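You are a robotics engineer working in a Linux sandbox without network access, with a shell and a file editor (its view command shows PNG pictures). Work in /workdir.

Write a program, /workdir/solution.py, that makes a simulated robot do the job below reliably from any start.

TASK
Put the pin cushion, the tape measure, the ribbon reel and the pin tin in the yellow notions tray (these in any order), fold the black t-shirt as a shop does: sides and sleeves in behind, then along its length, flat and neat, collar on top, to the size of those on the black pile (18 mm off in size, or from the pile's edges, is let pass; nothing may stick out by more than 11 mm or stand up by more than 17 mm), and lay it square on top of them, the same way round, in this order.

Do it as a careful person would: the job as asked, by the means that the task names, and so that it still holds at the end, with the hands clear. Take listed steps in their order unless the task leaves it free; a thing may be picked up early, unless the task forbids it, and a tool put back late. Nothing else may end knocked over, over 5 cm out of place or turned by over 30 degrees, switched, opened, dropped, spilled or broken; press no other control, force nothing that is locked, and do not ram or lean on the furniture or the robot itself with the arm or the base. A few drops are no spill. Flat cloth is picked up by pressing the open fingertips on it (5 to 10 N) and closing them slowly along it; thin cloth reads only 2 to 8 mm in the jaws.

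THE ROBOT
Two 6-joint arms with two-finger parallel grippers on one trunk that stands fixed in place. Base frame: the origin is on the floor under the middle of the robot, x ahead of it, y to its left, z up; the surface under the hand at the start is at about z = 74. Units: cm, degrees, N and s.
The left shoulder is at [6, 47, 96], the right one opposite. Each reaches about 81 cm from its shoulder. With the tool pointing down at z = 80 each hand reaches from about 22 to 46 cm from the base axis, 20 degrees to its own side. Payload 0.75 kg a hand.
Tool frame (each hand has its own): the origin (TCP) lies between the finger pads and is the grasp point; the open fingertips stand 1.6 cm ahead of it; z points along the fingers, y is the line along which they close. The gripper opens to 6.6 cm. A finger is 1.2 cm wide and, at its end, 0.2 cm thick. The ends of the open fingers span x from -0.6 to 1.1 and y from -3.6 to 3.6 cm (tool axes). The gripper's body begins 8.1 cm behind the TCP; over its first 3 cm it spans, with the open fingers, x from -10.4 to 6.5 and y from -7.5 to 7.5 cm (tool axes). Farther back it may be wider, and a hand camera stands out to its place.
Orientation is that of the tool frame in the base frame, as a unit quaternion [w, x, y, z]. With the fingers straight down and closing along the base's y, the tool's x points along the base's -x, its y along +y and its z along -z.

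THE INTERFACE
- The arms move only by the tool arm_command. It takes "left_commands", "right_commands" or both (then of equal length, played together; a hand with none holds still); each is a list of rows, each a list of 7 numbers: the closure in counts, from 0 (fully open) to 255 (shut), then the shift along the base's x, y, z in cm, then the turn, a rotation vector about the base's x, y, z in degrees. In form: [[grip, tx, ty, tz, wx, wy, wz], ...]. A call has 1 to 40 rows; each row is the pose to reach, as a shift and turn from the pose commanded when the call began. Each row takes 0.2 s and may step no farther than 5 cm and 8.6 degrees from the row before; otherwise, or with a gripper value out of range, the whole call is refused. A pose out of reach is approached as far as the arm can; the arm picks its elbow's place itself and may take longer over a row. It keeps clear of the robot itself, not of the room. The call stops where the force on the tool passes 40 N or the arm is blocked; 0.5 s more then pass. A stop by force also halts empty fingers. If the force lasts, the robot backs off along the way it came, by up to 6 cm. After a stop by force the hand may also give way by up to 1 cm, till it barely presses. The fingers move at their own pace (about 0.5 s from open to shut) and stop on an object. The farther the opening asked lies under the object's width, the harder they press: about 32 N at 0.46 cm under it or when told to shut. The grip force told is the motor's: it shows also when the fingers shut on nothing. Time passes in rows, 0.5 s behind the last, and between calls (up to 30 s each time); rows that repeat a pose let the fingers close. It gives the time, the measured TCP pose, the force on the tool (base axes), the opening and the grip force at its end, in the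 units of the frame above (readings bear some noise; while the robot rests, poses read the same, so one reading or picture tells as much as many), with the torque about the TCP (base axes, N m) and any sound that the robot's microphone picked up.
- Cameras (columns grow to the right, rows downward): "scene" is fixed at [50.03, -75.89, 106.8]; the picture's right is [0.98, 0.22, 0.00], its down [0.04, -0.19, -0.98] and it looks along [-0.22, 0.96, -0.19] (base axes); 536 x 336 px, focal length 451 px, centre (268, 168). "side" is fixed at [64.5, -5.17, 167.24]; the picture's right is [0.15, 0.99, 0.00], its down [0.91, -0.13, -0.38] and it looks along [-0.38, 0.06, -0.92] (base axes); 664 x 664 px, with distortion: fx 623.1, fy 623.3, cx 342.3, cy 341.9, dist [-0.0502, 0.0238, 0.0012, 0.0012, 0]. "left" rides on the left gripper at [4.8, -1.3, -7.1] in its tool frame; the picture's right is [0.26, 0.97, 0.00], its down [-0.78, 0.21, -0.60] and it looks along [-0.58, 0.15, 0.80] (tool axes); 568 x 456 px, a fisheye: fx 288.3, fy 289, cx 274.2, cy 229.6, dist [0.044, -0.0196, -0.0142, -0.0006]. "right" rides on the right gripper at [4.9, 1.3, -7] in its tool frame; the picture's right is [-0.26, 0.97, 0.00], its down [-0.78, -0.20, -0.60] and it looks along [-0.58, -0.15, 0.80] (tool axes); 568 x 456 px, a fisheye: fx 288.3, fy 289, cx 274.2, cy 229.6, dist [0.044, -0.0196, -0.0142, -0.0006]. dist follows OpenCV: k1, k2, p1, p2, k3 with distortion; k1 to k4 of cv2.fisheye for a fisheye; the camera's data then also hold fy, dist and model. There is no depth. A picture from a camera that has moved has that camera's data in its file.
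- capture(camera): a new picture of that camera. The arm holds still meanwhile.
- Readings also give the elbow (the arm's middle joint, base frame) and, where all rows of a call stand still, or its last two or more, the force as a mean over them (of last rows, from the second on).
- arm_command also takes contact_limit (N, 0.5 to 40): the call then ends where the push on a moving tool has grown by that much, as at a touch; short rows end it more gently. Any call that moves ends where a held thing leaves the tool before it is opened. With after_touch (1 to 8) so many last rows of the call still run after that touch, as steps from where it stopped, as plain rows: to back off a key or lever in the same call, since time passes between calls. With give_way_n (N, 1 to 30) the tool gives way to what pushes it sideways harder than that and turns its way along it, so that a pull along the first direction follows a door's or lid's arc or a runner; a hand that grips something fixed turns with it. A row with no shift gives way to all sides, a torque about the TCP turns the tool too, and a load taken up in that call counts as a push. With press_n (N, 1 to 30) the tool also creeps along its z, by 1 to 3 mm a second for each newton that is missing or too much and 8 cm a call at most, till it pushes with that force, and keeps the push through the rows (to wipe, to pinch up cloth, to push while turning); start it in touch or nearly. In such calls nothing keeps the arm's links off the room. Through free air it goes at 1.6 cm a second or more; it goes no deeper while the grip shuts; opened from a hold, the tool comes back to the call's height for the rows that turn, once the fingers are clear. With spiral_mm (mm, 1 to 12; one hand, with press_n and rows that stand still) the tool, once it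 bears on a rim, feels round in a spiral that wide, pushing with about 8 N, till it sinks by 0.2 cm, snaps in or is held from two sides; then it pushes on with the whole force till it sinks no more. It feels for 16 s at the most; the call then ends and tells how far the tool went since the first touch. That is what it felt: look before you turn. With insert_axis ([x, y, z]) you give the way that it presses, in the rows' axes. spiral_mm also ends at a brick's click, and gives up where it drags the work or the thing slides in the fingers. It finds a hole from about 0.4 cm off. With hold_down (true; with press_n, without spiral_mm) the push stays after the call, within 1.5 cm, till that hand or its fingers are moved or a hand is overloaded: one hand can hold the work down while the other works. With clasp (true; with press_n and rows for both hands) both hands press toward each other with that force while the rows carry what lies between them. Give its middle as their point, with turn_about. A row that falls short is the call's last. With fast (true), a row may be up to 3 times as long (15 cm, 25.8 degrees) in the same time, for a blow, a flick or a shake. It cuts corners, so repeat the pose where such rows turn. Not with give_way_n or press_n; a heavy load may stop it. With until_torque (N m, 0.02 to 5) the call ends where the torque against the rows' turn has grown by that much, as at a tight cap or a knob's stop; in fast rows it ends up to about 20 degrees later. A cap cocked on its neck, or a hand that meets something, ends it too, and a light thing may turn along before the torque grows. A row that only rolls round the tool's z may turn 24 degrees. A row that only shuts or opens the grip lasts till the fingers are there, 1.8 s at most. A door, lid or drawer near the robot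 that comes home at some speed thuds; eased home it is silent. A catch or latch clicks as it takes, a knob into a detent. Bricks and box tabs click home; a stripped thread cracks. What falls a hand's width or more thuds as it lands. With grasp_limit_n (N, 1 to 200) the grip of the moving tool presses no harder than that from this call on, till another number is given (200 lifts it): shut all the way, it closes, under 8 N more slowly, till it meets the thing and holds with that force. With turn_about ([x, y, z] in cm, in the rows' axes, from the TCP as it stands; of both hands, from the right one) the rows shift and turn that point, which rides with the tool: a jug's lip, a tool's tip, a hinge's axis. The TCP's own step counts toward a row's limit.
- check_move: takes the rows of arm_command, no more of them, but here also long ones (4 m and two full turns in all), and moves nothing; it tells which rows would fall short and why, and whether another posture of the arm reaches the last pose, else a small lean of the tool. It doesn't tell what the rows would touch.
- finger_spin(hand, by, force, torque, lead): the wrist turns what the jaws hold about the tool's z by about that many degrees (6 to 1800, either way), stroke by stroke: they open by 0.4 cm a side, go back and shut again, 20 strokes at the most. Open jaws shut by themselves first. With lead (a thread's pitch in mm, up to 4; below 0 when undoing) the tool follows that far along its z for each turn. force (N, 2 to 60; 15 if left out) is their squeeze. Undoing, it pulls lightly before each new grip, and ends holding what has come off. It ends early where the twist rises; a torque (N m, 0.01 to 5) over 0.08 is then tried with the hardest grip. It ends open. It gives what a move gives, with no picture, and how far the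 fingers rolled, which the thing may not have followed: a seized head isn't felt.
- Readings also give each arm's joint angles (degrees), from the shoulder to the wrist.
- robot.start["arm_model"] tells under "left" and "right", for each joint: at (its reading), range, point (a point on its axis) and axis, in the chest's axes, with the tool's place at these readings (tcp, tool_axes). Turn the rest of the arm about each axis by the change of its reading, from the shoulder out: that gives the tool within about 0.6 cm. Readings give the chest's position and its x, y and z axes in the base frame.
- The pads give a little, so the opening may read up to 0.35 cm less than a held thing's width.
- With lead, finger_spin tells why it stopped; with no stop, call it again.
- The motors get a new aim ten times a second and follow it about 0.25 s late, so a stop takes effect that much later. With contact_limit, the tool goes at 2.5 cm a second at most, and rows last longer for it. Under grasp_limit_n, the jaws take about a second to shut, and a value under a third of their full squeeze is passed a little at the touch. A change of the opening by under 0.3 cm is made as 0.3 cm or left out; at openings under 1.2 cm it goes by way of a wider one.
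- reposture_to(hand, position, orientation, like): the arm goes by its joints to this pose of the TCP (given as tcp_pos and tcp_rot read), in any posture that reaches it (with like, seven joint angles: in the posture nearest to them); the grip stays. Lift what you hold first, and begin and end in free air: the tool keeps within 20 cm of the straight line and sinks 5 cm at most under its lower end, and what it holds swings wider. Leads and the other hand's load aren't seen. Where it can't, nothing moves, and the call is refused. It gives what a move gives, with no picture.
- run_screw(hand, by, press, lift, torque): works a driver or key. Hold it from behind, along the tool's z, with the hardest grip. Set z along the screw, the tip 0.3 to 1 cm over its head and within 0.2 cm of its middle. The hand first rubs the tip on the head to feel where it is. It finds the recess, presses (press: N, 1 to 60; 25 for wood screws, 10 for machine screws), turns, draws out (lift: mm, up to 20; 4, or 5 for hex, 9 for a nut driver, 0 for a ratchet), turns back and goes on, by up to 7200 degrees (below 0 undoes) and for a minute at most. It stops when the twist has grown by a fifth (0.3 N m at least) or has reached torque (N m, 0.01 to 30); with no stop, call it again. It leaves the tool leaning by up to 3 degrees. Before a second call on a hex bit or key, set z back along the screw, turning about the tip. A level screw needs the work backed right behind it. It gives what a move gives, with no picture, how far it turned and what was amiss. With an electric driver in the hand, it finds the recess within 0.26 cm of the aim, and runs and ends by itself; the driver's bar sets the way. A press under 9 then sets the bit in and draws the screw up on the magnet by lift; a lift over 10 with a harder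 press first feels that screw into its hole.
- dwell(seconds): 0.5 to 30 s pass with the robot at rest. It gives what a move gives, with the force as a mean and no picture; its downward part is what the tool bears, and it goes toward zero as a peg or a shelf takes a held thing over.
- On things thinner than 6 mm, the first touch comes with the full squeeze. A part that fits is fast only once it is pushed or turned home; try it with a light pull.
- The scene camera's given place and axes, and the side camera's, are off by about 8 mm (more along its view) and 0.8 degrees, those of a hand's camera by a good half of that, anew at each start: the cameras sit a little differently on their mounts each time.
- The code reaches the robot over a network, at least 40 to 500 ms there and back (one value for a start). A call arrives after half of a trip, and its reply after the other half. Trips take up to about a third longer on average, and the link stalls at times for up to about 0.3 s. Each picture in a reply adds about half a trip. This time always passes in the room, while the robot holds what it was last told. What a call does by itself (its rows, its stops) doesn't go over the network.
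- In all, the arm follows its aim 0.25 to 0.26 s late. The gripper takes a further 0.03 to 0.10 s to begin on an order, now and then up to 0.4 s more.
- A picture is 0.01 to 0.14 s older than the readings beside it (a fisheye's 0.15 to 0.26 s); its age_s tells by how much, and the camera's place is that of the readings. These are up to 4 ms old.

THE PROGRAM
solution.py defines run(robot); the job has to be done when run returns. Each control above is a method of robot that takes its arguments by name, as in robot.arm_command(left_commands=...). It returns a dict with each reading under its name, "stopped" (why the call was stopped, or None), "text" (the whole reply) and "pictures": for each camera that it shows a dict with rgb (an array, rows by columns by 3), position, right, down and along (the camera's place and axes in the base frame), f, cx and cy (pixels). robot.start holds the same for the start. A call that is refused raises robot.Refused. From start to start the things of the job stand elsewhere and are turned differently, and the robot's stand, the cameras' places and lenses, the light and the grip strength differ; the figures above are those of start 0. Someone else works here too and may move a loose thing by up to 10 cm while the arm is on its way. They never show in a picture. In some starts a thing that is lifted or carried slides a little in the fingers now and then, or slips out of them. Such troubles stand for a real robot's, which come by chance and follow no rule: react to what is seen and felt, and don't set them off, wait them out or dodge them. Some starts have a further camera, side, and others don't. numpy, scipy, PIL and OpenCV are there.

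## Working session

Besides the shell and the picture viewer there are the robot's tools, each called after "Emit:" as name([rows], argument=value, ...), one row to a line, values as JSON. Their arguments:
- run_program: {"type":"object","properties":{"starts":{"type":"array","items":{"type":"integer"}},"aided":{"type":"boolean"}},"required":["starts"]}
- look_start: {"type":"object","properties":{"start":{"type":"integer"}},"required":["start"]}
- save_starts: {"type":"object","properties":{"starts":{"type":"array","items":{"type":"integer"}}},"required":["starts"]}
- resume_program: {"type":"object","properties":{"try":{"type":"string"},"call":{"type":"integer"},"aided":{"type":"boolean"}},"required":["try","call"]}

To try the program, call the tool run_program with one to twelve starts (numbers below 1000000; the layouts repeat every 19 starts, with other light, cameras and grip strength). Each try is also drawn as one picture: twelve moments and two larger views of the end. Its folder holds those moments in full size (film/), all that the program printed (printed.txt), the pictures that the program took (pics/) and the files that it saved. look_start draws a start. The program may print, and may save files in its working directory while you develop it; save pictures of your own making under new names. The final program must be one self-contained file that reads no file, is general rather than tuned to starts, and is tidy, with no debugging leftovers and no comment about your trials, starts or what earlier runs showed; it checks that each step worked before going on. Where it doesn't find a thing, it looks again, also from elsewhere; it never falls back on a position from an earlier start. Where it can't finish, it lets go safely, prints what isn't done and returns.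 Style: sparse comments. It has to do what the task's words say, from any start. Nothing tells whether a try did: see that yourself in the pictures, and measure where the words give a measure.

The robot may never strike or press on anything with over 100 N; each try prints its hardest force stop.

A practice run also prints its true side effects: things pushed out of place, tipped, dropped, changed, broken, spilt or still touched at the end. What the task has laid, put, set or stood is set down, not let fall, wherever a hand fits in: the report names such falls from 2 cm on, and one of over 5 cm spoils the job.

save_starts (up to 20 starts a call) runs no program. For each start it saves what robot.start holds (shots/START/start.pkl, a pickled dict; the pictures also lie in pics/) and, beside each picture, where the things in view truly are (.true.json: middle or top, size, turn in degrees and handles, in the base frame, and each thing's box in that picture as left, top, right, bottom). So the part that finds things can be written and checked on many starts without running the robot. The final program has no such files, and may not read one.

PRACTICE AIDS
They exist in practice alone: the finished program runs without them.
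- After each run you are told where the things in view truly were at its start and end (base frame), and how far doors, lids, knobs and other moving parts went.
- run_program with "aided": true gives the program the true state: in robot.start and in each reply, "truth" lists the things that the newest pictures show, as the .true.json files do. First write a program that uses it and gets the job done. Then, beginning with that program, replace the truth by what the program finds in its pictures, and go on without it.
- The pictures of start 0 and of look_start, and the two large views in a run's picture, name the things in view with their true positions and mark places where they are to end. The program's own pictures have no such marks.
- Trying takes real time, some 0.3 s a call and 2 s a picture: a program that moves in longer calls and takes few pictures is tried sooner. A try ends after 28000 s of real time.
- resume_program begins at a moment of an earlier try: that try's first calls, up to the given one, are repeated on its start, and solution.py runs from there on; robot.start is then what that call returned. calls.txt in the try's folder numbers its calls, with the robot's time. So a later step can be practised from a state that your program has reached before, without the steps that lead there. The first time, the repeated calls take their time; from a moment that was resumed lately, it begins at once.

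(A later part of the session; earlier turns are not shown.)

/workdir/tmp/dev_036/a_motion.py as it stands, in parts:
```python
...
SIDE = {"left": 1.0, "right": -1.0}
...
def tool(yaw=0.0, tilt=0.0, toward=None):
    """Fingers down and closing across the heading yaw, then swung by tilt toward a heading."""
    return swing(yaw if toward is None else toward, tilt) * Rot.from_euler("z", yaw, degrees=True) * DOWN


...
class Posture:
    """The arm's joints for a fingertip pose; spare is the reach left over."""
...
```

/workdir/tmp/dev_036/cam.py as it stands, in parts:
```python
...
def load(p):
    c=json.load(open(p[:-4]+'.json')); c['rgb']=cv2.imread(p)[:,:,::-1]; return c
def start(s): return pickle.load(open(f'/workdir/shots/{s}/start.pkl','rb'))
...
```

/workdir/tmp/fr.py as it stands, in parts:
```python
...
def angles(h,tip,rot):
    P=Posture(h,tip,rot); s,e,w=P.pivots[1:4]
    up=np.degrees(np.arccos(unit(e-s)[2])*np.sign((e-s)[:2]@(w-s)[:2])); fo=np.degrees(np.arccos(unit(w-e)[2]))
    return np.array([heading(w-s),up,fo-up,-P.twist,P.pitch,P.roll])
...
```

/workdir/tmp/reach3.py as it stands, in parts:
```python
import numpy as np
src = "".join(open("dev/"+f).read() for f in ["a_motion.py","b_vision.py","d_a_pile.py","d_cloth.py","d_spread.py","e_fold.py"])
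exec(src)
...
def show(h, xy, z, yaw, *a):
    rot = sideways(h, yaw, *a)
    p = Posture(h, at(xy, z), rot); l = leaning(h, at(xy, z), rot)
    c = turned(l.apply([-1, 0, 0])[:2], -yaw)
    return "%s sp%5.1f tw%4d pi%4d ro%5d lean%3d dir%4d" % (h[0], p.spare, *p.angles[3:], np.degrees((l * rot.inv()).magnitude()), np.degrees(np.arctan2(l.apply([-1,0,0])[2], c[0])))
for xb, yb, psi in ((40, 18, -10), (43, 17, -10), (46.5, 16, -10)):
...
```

```bash
cd /workdir; cat dev/b_vision.py; cat dev/c_notions.py
```

```text
# ---------------------------------------------------------------- cameras

class Chart:
    """A grid over a part of the table, indexed [x, y]."""

    def __init__(self, x0, x1, y0, y1, cell):
        self.origin, self.cell = np.array([x0, y0], float), cell
        self.xy = np.stack(np.meshgrid(np.arange(x0, x1, cell), np.arange(y0, y1, cell), indexing="ij"), -1)
        self.x, self.y = self.xy[..., 0], self.xy[..., 1]

    @classmethod
    def around(cls, p, half, cell):
        return cls(p[0] - half, p[0] + half, p[1] - half, p[1] + half, cell)

    def disc(self, radius):
        n = int(round(radius / self.cell))
        return (np.hypot(*np.mgrid[-n:n + 1, -n:n + 1]) <= n + 0.3).astype(np.uint8)

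    def grown(self, mask, by):
        change = cv2.dilate if by > 0 else cv2.erode
        return change(mask.astype(np.uint8), self.disc(abs(by))) > 0

    def area(self, mask):
        return float(mask.sum()) * self.cell ** 2

    def blobs(self, mask, least):
        """The connected parts of a mask with their holes filled, largest first."""
        labels, count = ndimage.label(mask)
        sizes = np.bincount(labels.ravel(), minlength=count + 1)[1:] * self.cell ** 2
        return [ndimage.binary_fill_holes(labels == i + 1) for i in np.argsort(-sizes) if sizes[i] >= least]

    def box(self, mask):
        """Middle, heading of the longer side, length and width of the smallest rectangle round a mask."""
        middle, (a, b), angle = cv2.minAreaRect(self.xy[mask].astype(np.float32))
        return np.array(middle), wrap(angle + 90 * (b > a), 180), max(a, b) + self.cell, min(a, b) + self.cell

    def sample(self, image, points):
        index = (np.asarray(points, float) - self.origin) / self.cell
        return ndimage.map_coordinates(image.astype(float), np.moveaxis(index, -1, 0), order=1, mode="nearest")


class Picture:
    """A picture from a hand's fisheye camera."""

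    def __init__(self, data, hand, tip, rot):
        self.hand, self.rgb = hand, np.ascontiguousarray(data["rgb"])
        self.focal, self.centre = np.array([data["f"], data["fy"]]), np.array([data["cx"], data["cy"]]) - 0.5
        self.lens = np.r_[np.asarray(data["dist"])[::-1], 1.0]
        self.read_place = np.array(data["position"], float)
        self.read_axes = np.array([data["right"], data["down"], data["along"]], float)
        turn, shift = Posture(hand, tip, rot).response(self.read_place)
        mount = rot.as_matrix()
        self.turn, self.shift = np.hstack([turn, np.radians(mount), 0 * mount]), np.hstack([shift, 0 * mount, mount])

    def correct(self, errors):
        """errors: six joint offsets, then the turn and the shift of the camera on its mount."""
        self.place = self.read_place + self.shift @ errors
        self.axes = Rot.from_rotvec(self.turn @ errors).apply(self.read_axes)

    def prepare(self, errors, clear):
        self.correct(errors)
        self.clear, self.white = clear, np.ones(3, np.float32)
        colour, seen = self.top(Chart(32, 80, -80, 45, 1.5), TABLE)
        colour = colour[seen & (colour.min(-1) > 0.55 * colour.max(-1))]
        if len(colour):
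            bright = colour.sum(1)
            self.white = np.median(colour[bright >= 0.7 * np.percentile(bright, 90)], axis=0)
        return self

    def pixels(self, points):
        p = (points - self.place) @ self.axes.T
        r = np.hypot(p[..., 0], p[..., 1]) + 1e-9
        angle = np.arctan2(r, p[..., 2])
        scale = np.where(angle < 1.25, angle * np.polyval(self.lens, angle ** 2), 9.0) / r
        return p[..., :2] * scale[..., None] * self.focal + self.centre

    def rays(self, pixels):
        p = (pixels - self.centre) / self.focal
        angle = r = np.hypot(p[:, 0], p[:, 1]) + 1e-9
        for _ in range(12):
            angle = r / np.polyval(self.lens, angle ** 2)
        return np.c_[p * (np.sin(angle) / r)[:, None], np.cos(angle)]

    def top(self, chart, z):
        """The view from above of the plane at height z: colours relative to the table's, and what is in sight."""
        uv = self.pixels(np.dstack([chart.xy, np.full(chart.x.shape, z)])).astype(np.float32)
        colour = cv2.remap(self.rgb, uv, None, cv2.INTER_LINEAR).astype(np.float32) / self.white
        return colour, cv2.remap(self.clear, uv, None, cv2.INTER_NEAREST) > 0


def matched_rays(pictures, clear):
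    """Pairs of pictures and the rays, in camera axes, of features that both show."""
    sift, features = cv2.SIFT_create(600, contrastThreshold=0.02), []
    for p in pictures:
        points, codes = sift.detectAndCompute(cv2.cvtColor(p.rgb, cv2.COLOR_RGB2GRAY), clear[p.hand])
        if len(points) > 5:
            codes = np.sqrt(codes / codes.sum(1, keepdims=True))
            features.append((pictures.index(p), p.rays(np.array([k.pt for k in points])), codes))
    pairs, rays = [], []
    for (i, rays_i, codes_i), (j, rays_j, codes_j) in combinations(features, 2):
        if norm(pictures[i].read_place - pictures[j].read_place) > 4:
            gap = np.sqrt(np.maximum(2 - 2 * codes_i @ codes_j.T, 0))
            best = gap.argmin(1)
            first, second = np.partition(gap, 1, axis=1)[:, :2].T
            for k in np.flatnonzero((first < 0.75 * second) & (gap.argmin(0)[best] == np.arange(len(best)))):
                pairs.append((i, j))
                rays.append((rays_i[k], rays_j[best[k]]))
    return np.array(pairs, int).reshape(-1, 2), np.array(rays).reshape(-1, 2, 3)


def fit_errors(pictures, clear):
    """The errors of joints and camera mounts that make matched rays meet, and how many then do."""
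    pairs, rays = matched_rays(pictures, clear)
    spread = np.tile([0.5, 0.4, 0.6, 2, 2, 2, 0.4, 0.4, 0.4, 0.3, 0.3, 0.3], 2)

    def misses(errors):
        for p in pictures:
            p.correct(errors.reshape(2, 12)[HANDS.index(p.hand)])
        places, axes = np.array([p.place for p in pictures]), np.array([p.axes for p in pictures])
        a, b = np.einsum("nki,nkij->knj", rays, axes[pairs])
        base = places[pairs[:, 0]] - places[pairs[:, 1]]
        na, nb = np.cross(base, a), np.cross(base, b)
        return pictures[0].focal[0] * (na * b).sum(1) / np.sqrt((na * na + nb * nb).sum(1))

    def cost(errors, scale):
        miss = misses(errors) / scale
        return np.r_[0.7 * np.sign(miss) * np.sqrt(np.log1p(miss ** 2)), errors / spread]

    errors = np.zeros(24)
    for scale in (8, 4, 2, 1, 0.6):
        errors = least_squares(cost, errors, args=(scale,), max_nfev=6).x
    return dict(zip(HANDS, errors.reshape(2, 12))), int((np.abs(misses(errors)) < 1).sum())


class Eyes:
    """Takes pictures with the hands' cameras, which it first calibrates together with the arms."""

    TOUR = [((38, 52, 104), 10, -5, 10), ((46, 40, 96), -50, 15, 20), ((40, 30, 108), 20, -15, 20),
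            ((45, 22, 100), 60, -10, 60), ((30, 18, 94), -20, 25, -20), ((40, 20, 93), -100, 0, 0),
            ((44, 18, 97), -60, -12, -60), ((33, 14, 112), -15, 0, 0)]

    def __init__(self, arms):
        self.arms = arms

    def shot(self, hand):
        return Picture(self.arms.robot.capture(camera=hand)["pictures"][hand], hand, *self.arms.reading(hand))

    def calibrate(self):
        pictures = []
        for lift in (0, 5):
            for (x, y, z), yaw, tilt, toward in self.TOUR:
                self.arms.move({h: [((x, s * y, z + lift), tool(s * yaw, tilt, s * toward), OPEN)]
                                for h, s in SIDE.items()}, rest=3)
                pictures += [self.shot(h) for h in HANDS]
            self.clear = {h: self.past_fingers([p.rgb for p in pictures if p.hand == h]) for h in HANDS}
            self.errors, matches = fit_errors(pictures, self.clear)
            if matches > 250:
                break
        self.arms.offsets = {h: self.errors[h][:6] for h in HANDS}
        return [p.prepare(self.errors[p.hand], self.clear[p.hand]) for p in pictures]

    @staticmethod
    def past_fingers(images):
        """The pixels that the open fingers and the lens's rim leave free: those are dark in all pictures."""
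        grey = [cv2.GaussianBlur(image.max(2), (0, 0), 1.2) for image in images]
        brightest = np.max([g / np.percentile(g, 90) for g in grey], axis=0)
        blind = cv2.dilate((brightest < 0.55).astype(np.uint8), np.ones((9, 9)))
        blind[[0, 1, -2, -1], :] = blind[:, [0, 1, -2, -1]] = 1
        return 1 - blind

    def picture(self, hand):
        return self.shot(hand).prepare(self.errors[hand], self.clear[hand])

    def look(self, poses):
        """Brings the open hands to poses {hand: (tip, rot)} and takes a picture with each."""
        self.arms.move({h: [(p, r, OPEN)] for h, (p, r) in poses.items()}, rest=2)
        return [self.picture(h) for h in poses]

    def look_at(self, hand, xy, height, yaw):
        """A picture from a camera about that high over the table, with xy between the fingers."""
        return self.look({hand: (at(xy - 0.1 * height * along(yaw), TABLE + height - 9), tool(yaw))})[0]


def shade(colour):
    return colour.mean(-1)


def pale(colour):
    return (shade(colour) > 0.6) & (colour.min(-1) > 0.75 * colour.max(-1))


def dark(colour):
    return (shade(colour) < 0.56) & (colour.max(-1) - colour.min(-1) < 0.17)


def votes(pictures, chart, z, test):
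    """For each cell, the share of the pictures that see it in which it passes the test, and their number."""
    views = [p.top(chart, z) for p in pictures]
    count = np.sum([seen for _, seen in views], axis=0)
    return np.sum([test(colour) & seen for colour, seen in views], axis=0) / np.maximum(count, 1), count


def table_edges(pictures):
    """x of the table's near edge and y of its left end."""
    chart = Chart(14, 80, -45, 56, 0.25)
    share, count = votes(pictures, chart, TABLE, lambda colour: ~dark(colour))
    top, seen = (share > 0.6) & (count > 0), count > 0
    middle = np.abs(chart.y[0]) < 40
    rows = top[:, middle].sum(1) / np.maximum(seen[:, middle].sum(1), 1)
    off = np.flatnonzero((rows < 0.3) & (chart.x[:, 0] < 42))
    near = chart.x[off[-1] + 1, 0] if len(off) else chart.x[0, 0]
    deep = chart.x[:, 0] > near + 4
    columns = top[deep].sum(0) / np.maximum(seen[deep].sum(0), 1)
    off = np.flatnonzero((columns < 0.4) & (chart.y[0] > 30))
    return near, chart.y[0, off[0] if len(off) else -1]


# ---------------------------------------------------------------- notions and tray

def red(c):
    return (c[..., 0] > 2 * c[..., 1:].max(-1)) & (c[..., 0] > 0.3)


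def teal(c):
    return (c[..., 1] > 1.45 * c[..., 0]) & (c[..., 2] > 0.8 * c[..., 1]) & (c[..., 2] < 1.13 * c[..., 1]) & (c[..., 1] > 0.3)


def blue(c):
    return (c[..., 2] > 1.2 * c[..., 0]) & (c[..., 2] > 1.13 * c[..., 1]) & (c[..., 2] > 0.45)


def yellow(c):
    return (c[..., 2] < 0.6 * c[..., 1]) & (c[..., 1] > 0.6 * c[..., 0]) & (c[..., 0] > 0.5)


# name: colour, height of the middle of the coloured part, area from above
NOTIONS = {"pin cushion": (red, 2.0, 16.5), "tape measure": (teal, 1.1, 20.0),
           "ribbon reel": (None, 2.2, 18.0), "pin tin": (blue, 1.0, 17.5)}
TRAY_HALF, TRAY_RIM, TRAY_FLOOR, TRAY_SPOT = 8.5, 3.0, 0.4, 3.4


def reel_in(picture, chart):
    """The reel shows as a small dark hole in a white disc."""
    colour, seen = picture.top(chart, TABLE + NOTIONS["ribbon reel"][1])
    n = len(chart.disc(2.0)) // 2
    radius = np.hypot(*np.mgrid[-n:n + 1, -n:n + 1]) * chart.cell
    hole, rim, disc = radius < 0.35, (radius > 0.7) & (radius < 0.95), (radius > 0.7) & (radius < 1.95)
    grey = shade(colour)
    white = (grey > 0.75) & (colour.min(-1) > 0.75 * colour.max(-1)) & seen
    contrast = cv2.erode(grey, rim.astype(np.uint8)) - cv2.filter2D(grey, -1, hole / hole.sum())
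    contrast[~seen | (cv2.filter2D(white.astype(np.float32), -1, disc / disc.sum()) < 0.85)] = 0
    if contrast.max() < 0.15:
        return None
    peak = chart.xy.reshape(-1, 2)[contrast.argmax()]
    near = (np.linalg.norm(chart.xy - peak, axis=-1) < 0.6) & (contrast > 0.5 * contrast.max())
    return chart.xy[near].mean(0), 0.0


def notion_in(picture, chart, name):
    test, height, area = NOTIONS[name]
    if test is None:
        return reel_in(picture, chart)
    colour, seen = picture.top(chart, TABLE + height)
    patch = chart.grown(chart.grown(test(colour) & seen, 0.6), -0.6)
    for blob in chart.blobs(patch, 0.4 * area):
        if 0.65 * area < chart.area(blob) < 2.2 * area and seen[chart.grown(blob, 0.3)].all():
            return chart.xy[blob].mean(0), chart.box(blob)[1]
    return None


def tray_in(picture, chart):
    colour, seen = picture.top(chart, TABLE + TRAY_RIM / 2)
    for blob in chart.blobs(yellow(colour) & seen, 100)[:1]:
        middle, yaw, length, width = chart.box(blob)
        if 2 * TRAY_HALF - 0.8 < width and length < 2 * TRAY_HALF + 3.5 and chart.area(blob) > 0.8 * length * width:
            return middle, yaw
    return None


def best_sighting(pictures, find):
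    """Of what find() makes of each picture, that which was seen most nearly from above."""
    found = [(p, find(p)) for p in pictures]
    found = [(norm(p.place[:2] - f[0]) / (p.place[2] - TABLE), f) for p, f in found if f]
    if len(found) > 2:
        middle = np.median([f[0] for _, f in found], axis=0)
        found = [item for item in found if norm(item[1][0] - middle) < 3] or found
    return min(found, key=lambda item: item[0])[1] if found else None


def off_square(points, middle, yaw, half):
    """Distance of points from a square; negative inside."""
    d = np.abs(turned(np.asarray(points) - middle, -yaw)) - half
    return np.linalg.norm(np.maximum(d, 0), axis=-1) + np.minimum(d.max(-1), 0)


class Notions:
    """The left hand's work: notions into the tray, and the tray out of the shirt's way and back."""

    hand = "left"

    def __init__(self, arms, eyes, pictures, near, left_end):
        self.arms, self.eyes = arms, eyes
        self.chart = Chart(near, near + 58, -25, left_end, 0.2)
        self.aside = left_end - TRAY_HALF - 1.5
        self.things = {n: best_sighting(pictures, lambda p: notion_in(p, self.chart, n)) for n in NOTIONS}
        self.tray = best_sighting(pictures, lambda p: tray_in(p, self.chart))
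        self.home = None

    def search(self, what, find, guess):
        """Looks where a thing was last seen, then from elsewhere."""
        views = [] if guess is None else [(guess[0], 30, radial(self.hand, guess[0]) + 20), (guess[0], 36, -5)]
        views += [((42, 12), 40, -15), ((55, 28), 38, -10), ((36, 30), 40, 10), ((56, 6), 38, -40)]
        for xy, height, yaw in views:
            found = find(self.eyes.look_at(self.hand, np.array(xy, float), height, yaw))
            if found:
                return found
        raise Trouble("the %s is not to be seen" % what)

    def find(self, name):
        self.things[name] = self.search(name, lambda p: notion_in(p, self.chart, name), self.things[name])
        return self.things[name]

    def find_tray(self):
        middle, yaw = self.search("tray", lambda p: tray_in(p, self.chart), self.tray)
        known = self.tray[1] if self.tray else 0.0
        self.tray_moved((middle, known + wrap(yaw - known, 90)))
        self.home = self.home or self.tray

    def tray_moved(self, tray):
        """Notes the tray's new place, and that of the notions in it."""
        if self.home:
            turn = tray[1] - self.tray[1]
            for name in filter(self.in_tray, NOTIONS):
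                xy, axis = self.things[name]
                self.things[name] = tray[0] + turned(xy - self.tray[0], turn), axis + turn
        self.tray = tray

    def in_tray(self, name):
        return self.things[name] is not None and off_square(self.things[name][0], *self.tray, TRAY_HALF) < -1.5

    def loose(self):
        return [n for n in NOTIONS if not self.in_tray(n)]

    def clear_away(self, aside=True):
        self.find_tray()
        for name in NOTIONS:
            if self.things[name] is None:
                self.find(name)
        for _ in range(12):
            blocking = self.make_room() if aside else []
            if not self.loose():
                picture = self.eyes.look_at(self.hand, self.tray[0], 30, radial(self.hand, self.tray[0]) + 15)
                for name in NOTIONS:
                    self.things[name] = notion_in(picture, self.chart, name) or self.find(name)
            if self.loose():
                self.put_in_tray((blocking or self.loose())[0])
            elif not blocking:
                return
        raise Trouble("not in the tray: " + ", ".join(self.loose()))

    def make_room(self):
        """Slides the tray to the far left, unless notions lie in the way: those are returned."""
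        middle, yaw = self.tray
        if middle[1] > min(self.aside, 38) - 2.5 and abs(wrap(yaw, 90)) < 15 and middle[0] > 57:
            return []
        blocking = None
        for x in (64, 66, 62, 68, 60):
            goal, turn = np.array([x, min(self.aside, 40)]), wrap(-yaw, 90)
            swept = [(middle + s * (goal - middle), yaw + s * turn) for s in np.linspace(0.1, 1, 10)]
            blocking = [n for n in self.loose() if min(off_square(self.things[n][0], *t, TRAY_HALF) for t in swept) < 3.2]
            if not blocking:
                self.slide_tray(goal, yaw + turn, 2.0)
                break
        return blocking

    def put_back_tray(self):
        if self.home:
            self.find_tray()
            self.slide_tray(*self.home, 1.5)

    def slide_tray(self, goal, goal_yaw, within):
        hand, arms = self.hand, self.arms
        for _ in range(4):
            middle, yaw = self.tray
            turn = goal_yaw - yaw
            if norm(goal - middle) < within and abs(turn) < 8:
                return
            walls = [(middle + 8.3 * along(n), goal + 8.3 * along(n + turn), n) for n in yaw + 90 * np.arange(4)]
            start, end, normal = min(walls, key=lambda w: max(distance(hand, w[0]), distance(hand, w[1])))
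            closing = radial(hand, start) + wrap(normal + 90 - radial(hand, start), 180)
            z, spin = TABLE + 1.0, Rot.from_euler("z", turn, degrees=True)
            rot = leaning(hand, at(start, z), tool(closing))
            rot = spin.inv() * leaning(hand, at(end, z), spin * rot)
            arms.go(hand, at(start, z + 6), rot, counts(2.6))
            arms.reach(hand, at(start, z))
            arms.go(hand, grip=SHUT, grasp_limit_n=200)
            if 0.05 < arms.width(hand) < 1.5:
                arms.go(hand, at(end, z + 0.6), spin * rot, step=1.6, turn=3)
                arms.reach(hand, at(end, z))
                self.tray_moved((goal, goal_yaw))
            arms.go(hand, grip=counts(2.6))
            arms.go(hand, arms.aim[hand][0] + 7 * UP)
            self.find_tray()
        if norm(goal - self.tray[0]) > 2.5 * within or abs(goal_yaw - self.tray[1]) > 22:
            raise Trouble("the tray could not be slid to its place")

    def free_spot(self):
        """The farthest free quarter of the tray that the hand reaches."""
        middle, yaw = self.tray
        taken = [self.things[n][0] for n in NOTIONS if self.in_tray(n)]
        spots = [middle + turned([TRAY_SPOT, TRAY_SPOT], yaw + 90 * k) for k in range(4)]
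        room = [min([norm(s - t) for t in taken] + [5.5]) for s in spots]
        reach = [distance(self.hand, s) for s in spots]
        return spots[max(range(4), key=lambda k: (reach[k] < 67, room[k], reach[k]))]

    def grasp_for(self, name, spot):
        """Yaw and tilt of the tool that keep the fingers off the neighbours and reach both places."""
        hand = self.hand
        xy, axis = self.things[name]
        outward = radial(hand, xy)
        turns = wrap(axis - outward, 90) + np.array([0, -90, 90]) if name == "pin tin" else np.arange(-90, 91, 10)
        others = [self.things[n][0] for n in NOTIONS if n != name]
        options = []
        for yaw in outward + turns:
            fingers = xy + np.outer([-4.3, 4.3], along(yaw + 90))
            room = min([norm(f - o) - 2.7 for f in fingers for o in others] + [*off_square(fingers, *self.tray, TRAY_HALF), 1.8])
            for tilt in range(0, 36, 3):
                poses = (at(xy, TABLE), tool(yaw, tilt)), (at(spot, TABLE), tool(radial(hand, spot), tilt))
                lack = sum(Posture(hand, *pose).lack(1.6) for pose in poses)
                options.append((lack - room + 0.004 * abs(yaw - outward) + 0.02 * tilt, yaw, tilt))
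        return min(options)[1:]

    def put_in_tray(self, name):
        hand, arms = self.hand, self.arms
        spot, z = self.free_spot(), TABLE + 0.55
        for _ in range(4):
            before = self.things[name][0]
            yaw, tilt = self.grasp_for(name, spot)
            back = -tool(yaw, tilt).apply([0, 0, 1.0])
            picture, = self.eyes.look({hand: (at(before, z) + 10 * back, tool(yaw, tilt))})
            self.things[name] = notion_in(picture, Chart.around(before, 14, 0.1), name) or self.find(name)
            if norm(self.things[name][0] - before) < 1.5:
                break
        if self.in_tray(name):
            return
        yaw, tilt = self.grasp_for(name, spot)
        ahead = 0.6 * np.tan(np.radians(tilt))
        grasp = at(self.things[name][0] + ahead * along(yaw), z + 0.01 * tilt)
        arms.reach(hand, grasp + 3.5 * UP, tool(yaw, tilt))
        arms.go(hand, arms.aim[hand][0] - 3.5 * UP, step=2)
        arms.go(hand, grip=SHUT, grasp_limit_n=22)
        width, height = arms.width(hand), arms.tip(hand)[2]
        if 2.8 < width < 5.8:
            yaw = radial(hand, spot)
            goal = at(spot + ahead * along(yaw), height + TRAY_FLOOR)
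            over = height + TRAY_RIM + 1.2
            carried = arms.move({hand: [(at(grasp, over), None, None), (at(goal, over), tool(yaw, tilt), None)]}, step=3.2)
            if carried and arms.width(hand) > 2.5:
                arms.go(hand, goal - 0.15 * UP, step=2)
                self.things[name] = spot, 0.0
            elif arms.width(hand) > 2.5:
                arms.go(hand, at(arms.tip(hand), height), contact_limit=8)
        arms.go(hand, grip=counts(width + 1.2) if width > 2.8 else OPEN)
        arms.go(hand, at(arms.aim[hand][0], TABLE + 9))
```

```bash
cd /workdir
cat > tmp/reach4.py <<'EOF'
import numpy as np
src = "".join(open("dev/"+f).read() for f in ["a_motion.py","b_vision.py","d_a_pile.py","d_cloth.py","d_spread.py","e_fold.py"])
exec(src)
def edge_on(h, phi, b, branch):
    s = SIDE[h]
    return Rot.from_euler("y", phi, degrees=True) * tool(180*branch, 90 - b, -90 * s)
keys = [(60, 74, 0, 50), (59, 80, 15, 35), (58, 88, 40, 10), (55, 98, 65, -15), (42, 104, 80, -25), (30, 103, 85, -25), (33, 97, 105, -25), (40, 89, 135, -25), (47, 83, 165, -25), (50, 81.5, 175, -25)]
for branch in (0, 1):
  for x, z, phi, b in keys:
    out = []
    for h, s in SIDE.items():
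        rot = edge_on(h, phi, b, branch)
        p = Posture(h, np.array([x, s * 8.5, z]), rot)
        out.append("%s sp%5.1f tw%4d pi%4d ro%5d" % (h[0], p.spare, *p.angles[3:]))
    print(branch, x, z, phi, b, out)
EOF
python tmp/reach4.py; python - <<'EOF'
import json,glob
for f in sorted(glob.glob('/workdir/shots/*/pics/*side.true.json'))[:1]:
    print(open(f).read()[:1500])
import pickle
s=pickle.load(open('/workdir/shots/0/start.pkl','rb'))
for h in ('left','right'):
    print(h,[(j['at'],j['range']) for j in s['arm_model'][h]['joints']] if 'joints' in s['arm_model'][h] else s['arm_model'][h])
EOF
```

```text
0 60 74 0 50 ['l sp -0.9 tw -41 pi  62 ro   -8', 'r sp -0.9 tw  41 pi  62 ro    8']
0 59 80 15 35 ['l sp -1.0 tw -57 pi  75 ro  -14', 'r sp -1.0 tw  57 pi  75 ro   14']
0 58 88 40 10 ['l sp  1.4 tw -87 pi  76 ro  -17', 'r sp  1.4 tw  87 pi  76 ro   17']
0 55 98 65 -15 ['l sp 12.1 tw-119 pi  67 ro  -18', 'r sp 12.1 tw 119 pi  67 ro   18']
0 42 104 80 -25 ['l sp 19.6 tw-143 pi  57 ro  -15', 'r sp 19.6 tw 143 pi  57 ro   15']
0 30 103 85 -25 ['l sp 10.9 tw-163 pi  55 ro   -5', 'r sp 10.9 tw 163 pi  55 ro    5']
0 33 97 105 -25 ['l sp 12.5 tw-155 pi  53 ro  -26', 'r sp 12.5 tw 155 pi  53 ro   26']
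0 40 89 135 -25 ['l sp 19.4 tw-130 pi  49 ro  -67', 'r sp 19.4 tw 130 pi  49 ro   67']
0 47 83 165 -25 ['l sp 14.4 tw -99 pi  50 ro -116', 'r sp 14.4 tw  99 pi  50 ro  116']
0 50 81.5 175 -25 ['l sp 10.2 tw -89 pi  54 ro -135', 'r sp 10.2 tw  89 pi  54 ro  135']
1 60 74 0 50 ['l sp -0.9 tw -41 pi  62 ro  171', 'r sp -0.9 tw  41 pi  62 ro -171']
1 59 80 15 35 ['l sp -1.0 tw -57 pi  75 ro  165', 'r sp -1.0 tw  57 pi  75 ro -165']
1 58 88 40 10 ['l sp  1.4 tw -87 pi  76 ro  162', 'r sp  1.4 tw  87 pi  76 ro -162']
1 55 98 65 -15 ['l sp 12.1 tw-119 pi  67 ro  161', 'r sp 12.1 tw 119 pi  67 ro -161']
1 42 104 80 -25 ['l sp 19.6 tw-143 pi  57 ro  164', 'r sp 19.6 tw 143 pi  57 ro -164']
1 30 103 85 -25 ['l sp 10.9 tw-163 pi  55 ro  174', 'r sp 10.9 tw 163 pi  55 ro -174']
1 33 97 105 -25 ['l sp 12.5 tw-155 pi  53 ro  153', 'r sp 12.5 tw 155 pi  53 ro -153']
1 40 89 135 -25 ['l sp 19.4 tw-130 pi  49 ro  112', 'r sp 19.4 tw 130 pi  49 ro -112']
1 47 83 165 -25 ['l sp 14.4 tw -99 pi  50 ro   63', 'r sp 14.4 tw  99 pi  50 ro  -63']
1 50 81.5 175 -25 ['l sp 10.2 tw -89 pi  54 ro   44', 'r sp 10.2 tw  89 pi  54 ro  -44']
{"time_s": 0.0, "things": [{"name": "pin cushion", "centre": [36.3, 24.5, 75.6], "size": [4.6, 4.6, 3.2], "yaw": -104.0, "tilt": 0, "foot_top_z": [74.0, 77.2], "box": [485, 361, 517, 393]}, {"name": "yellow notions tray", "top": [52.1, 22.6, 74.4], "size": [16.0, 16.0], "yaw": 93.0}, {"name": "tape measure", "centre": [40.9, 1.6, 75.0], "size": [5.4, 5.0, 2.0], "yaw": 3.0, "tilt": 0, "foot_top_z": [74.0, 76.0], "box": [345, 408, 378, 445]}, {"name": "ribbon reel", "centre": [35.2, 12.5, 75.1], "size": [4.8, 4.8, 2.2], "yaw": 147.0, "tilt": 0, "foot_top_z": [74.0, 76.2], "box": [409, 364, 442, 398]}, {"name": "pin tin", "centre": [33.7, 4.4, 75.0], "size": [5.0, 3.5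, 2.0], "yaw": -103.0, "tilt": 0, "foot_top_z": [74.0, 76.0], "box": [355, 367, 389, 393]}, {"name": "black t-shirt", "centre": [47.1, -18.7, 77.0], "corners": [[35.6, -12.0, 75.5], [48.9, -29.2, 75.3], [58.9, -19.2, 74.6], [44.4, -9.0, 74.9]], "top_z": 82.8, "own_corners": [[39.0, -18.8, 74.2], [46.7, -21.8, 74.4], [48.2, -27.3, 74.1], [39.4, -11.6, 74.1]], "lies_open": 0.18, "neck": [57.3, -18.5, 74.9], "box": [159, 404, 297, 574]}, {"name": "notions tray", "centre": [52.1, 22.6, 75.5], "size": [17.0, 17.0, 3.0], "yaw": -87.0, "tilt": 0, "foot_top_z": [74.0, 77.0], "box": [445, 410, 593, 550]}]}
left {'at': [40.47, 6.99, 0.0, 89.5, -0.03, 84.36, 40.27], 'range': [[-175.0, 175.0], [-104.0, 70.0], [0.0, 0.0], [2.0, 178.0], [-175.0, 175.0], [-105.0, 126.0], [-175.0, 175.0]], 'point': [[6.0, 47.0, -4.81], [6.0, 47.0, 0.0], [6.0, 47.0, 0.0], [13.27, 40.79, 29.05], [28.39, 27.89, 26.79], [35.95, 21.45, 25.66], [35.83, 21.55, 15.19]], 'axis': [[0.0, 0.0, -1.0], [0.6491, 0.7607, 0.0], [0.0, 0.0, 0.0], [0.6491, 0.7607, 0.0], [-0.7558, 0.645, 0.113], [0.6492, 0.7607, 0.0006], [0.0108, -0.01, 0.9999]], 'slides': [False, False, False, False, False, False, False], 'tcp': [35.74, 21.64, 5.69], 'tool_axes': [[-0.9999, 0.0028, 0.01], [0.0029, 0.9999, 0.01], [-0.01, 0.01, -0.9999]]}
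right {'at': [60.5, 14.69, 0.0, 70.46, -0.06, 95.79, 60.24], 'range': [[-175.0, 175.0], [-104.0, 70.0], [0.0, 0.0], [2.0, 178.0], [-175.0, 175.0], [-105.0, 126.0], [-175.0, 175.0]], 'point': [[6.0, -47.0, -4.8], [6.0, -47.0, 0.0], [6.0, -47.0, 0.0], [12.58, -35.36, 27.51], [22.4, -18.02, 29.2], [27.31, -9.35, 30.05], [27.23, -9.5, 19.57]], 'axis': [[0.0, 0.0, 1.0], [-0.8703, 0.4925, 0.0], [0.0, 0.0, 0.0], [-0.8703, 0.4925, 0.0], [0.4907, 0.8672, 0.0846], [-0.8703, 0.4926, -0.001], [-0.0072, -0.0148, -0.9999]], 'slides': [False, False, False, False, False, False, False], 'tcp': [27.17, -9.64, 10.07], 'tool_axes': [[-1.0, -0.0036, 0.0064], [-0.0037, 0.9999, -0.0147], [-0.0064, -0.0148, -0.9999]]}
```

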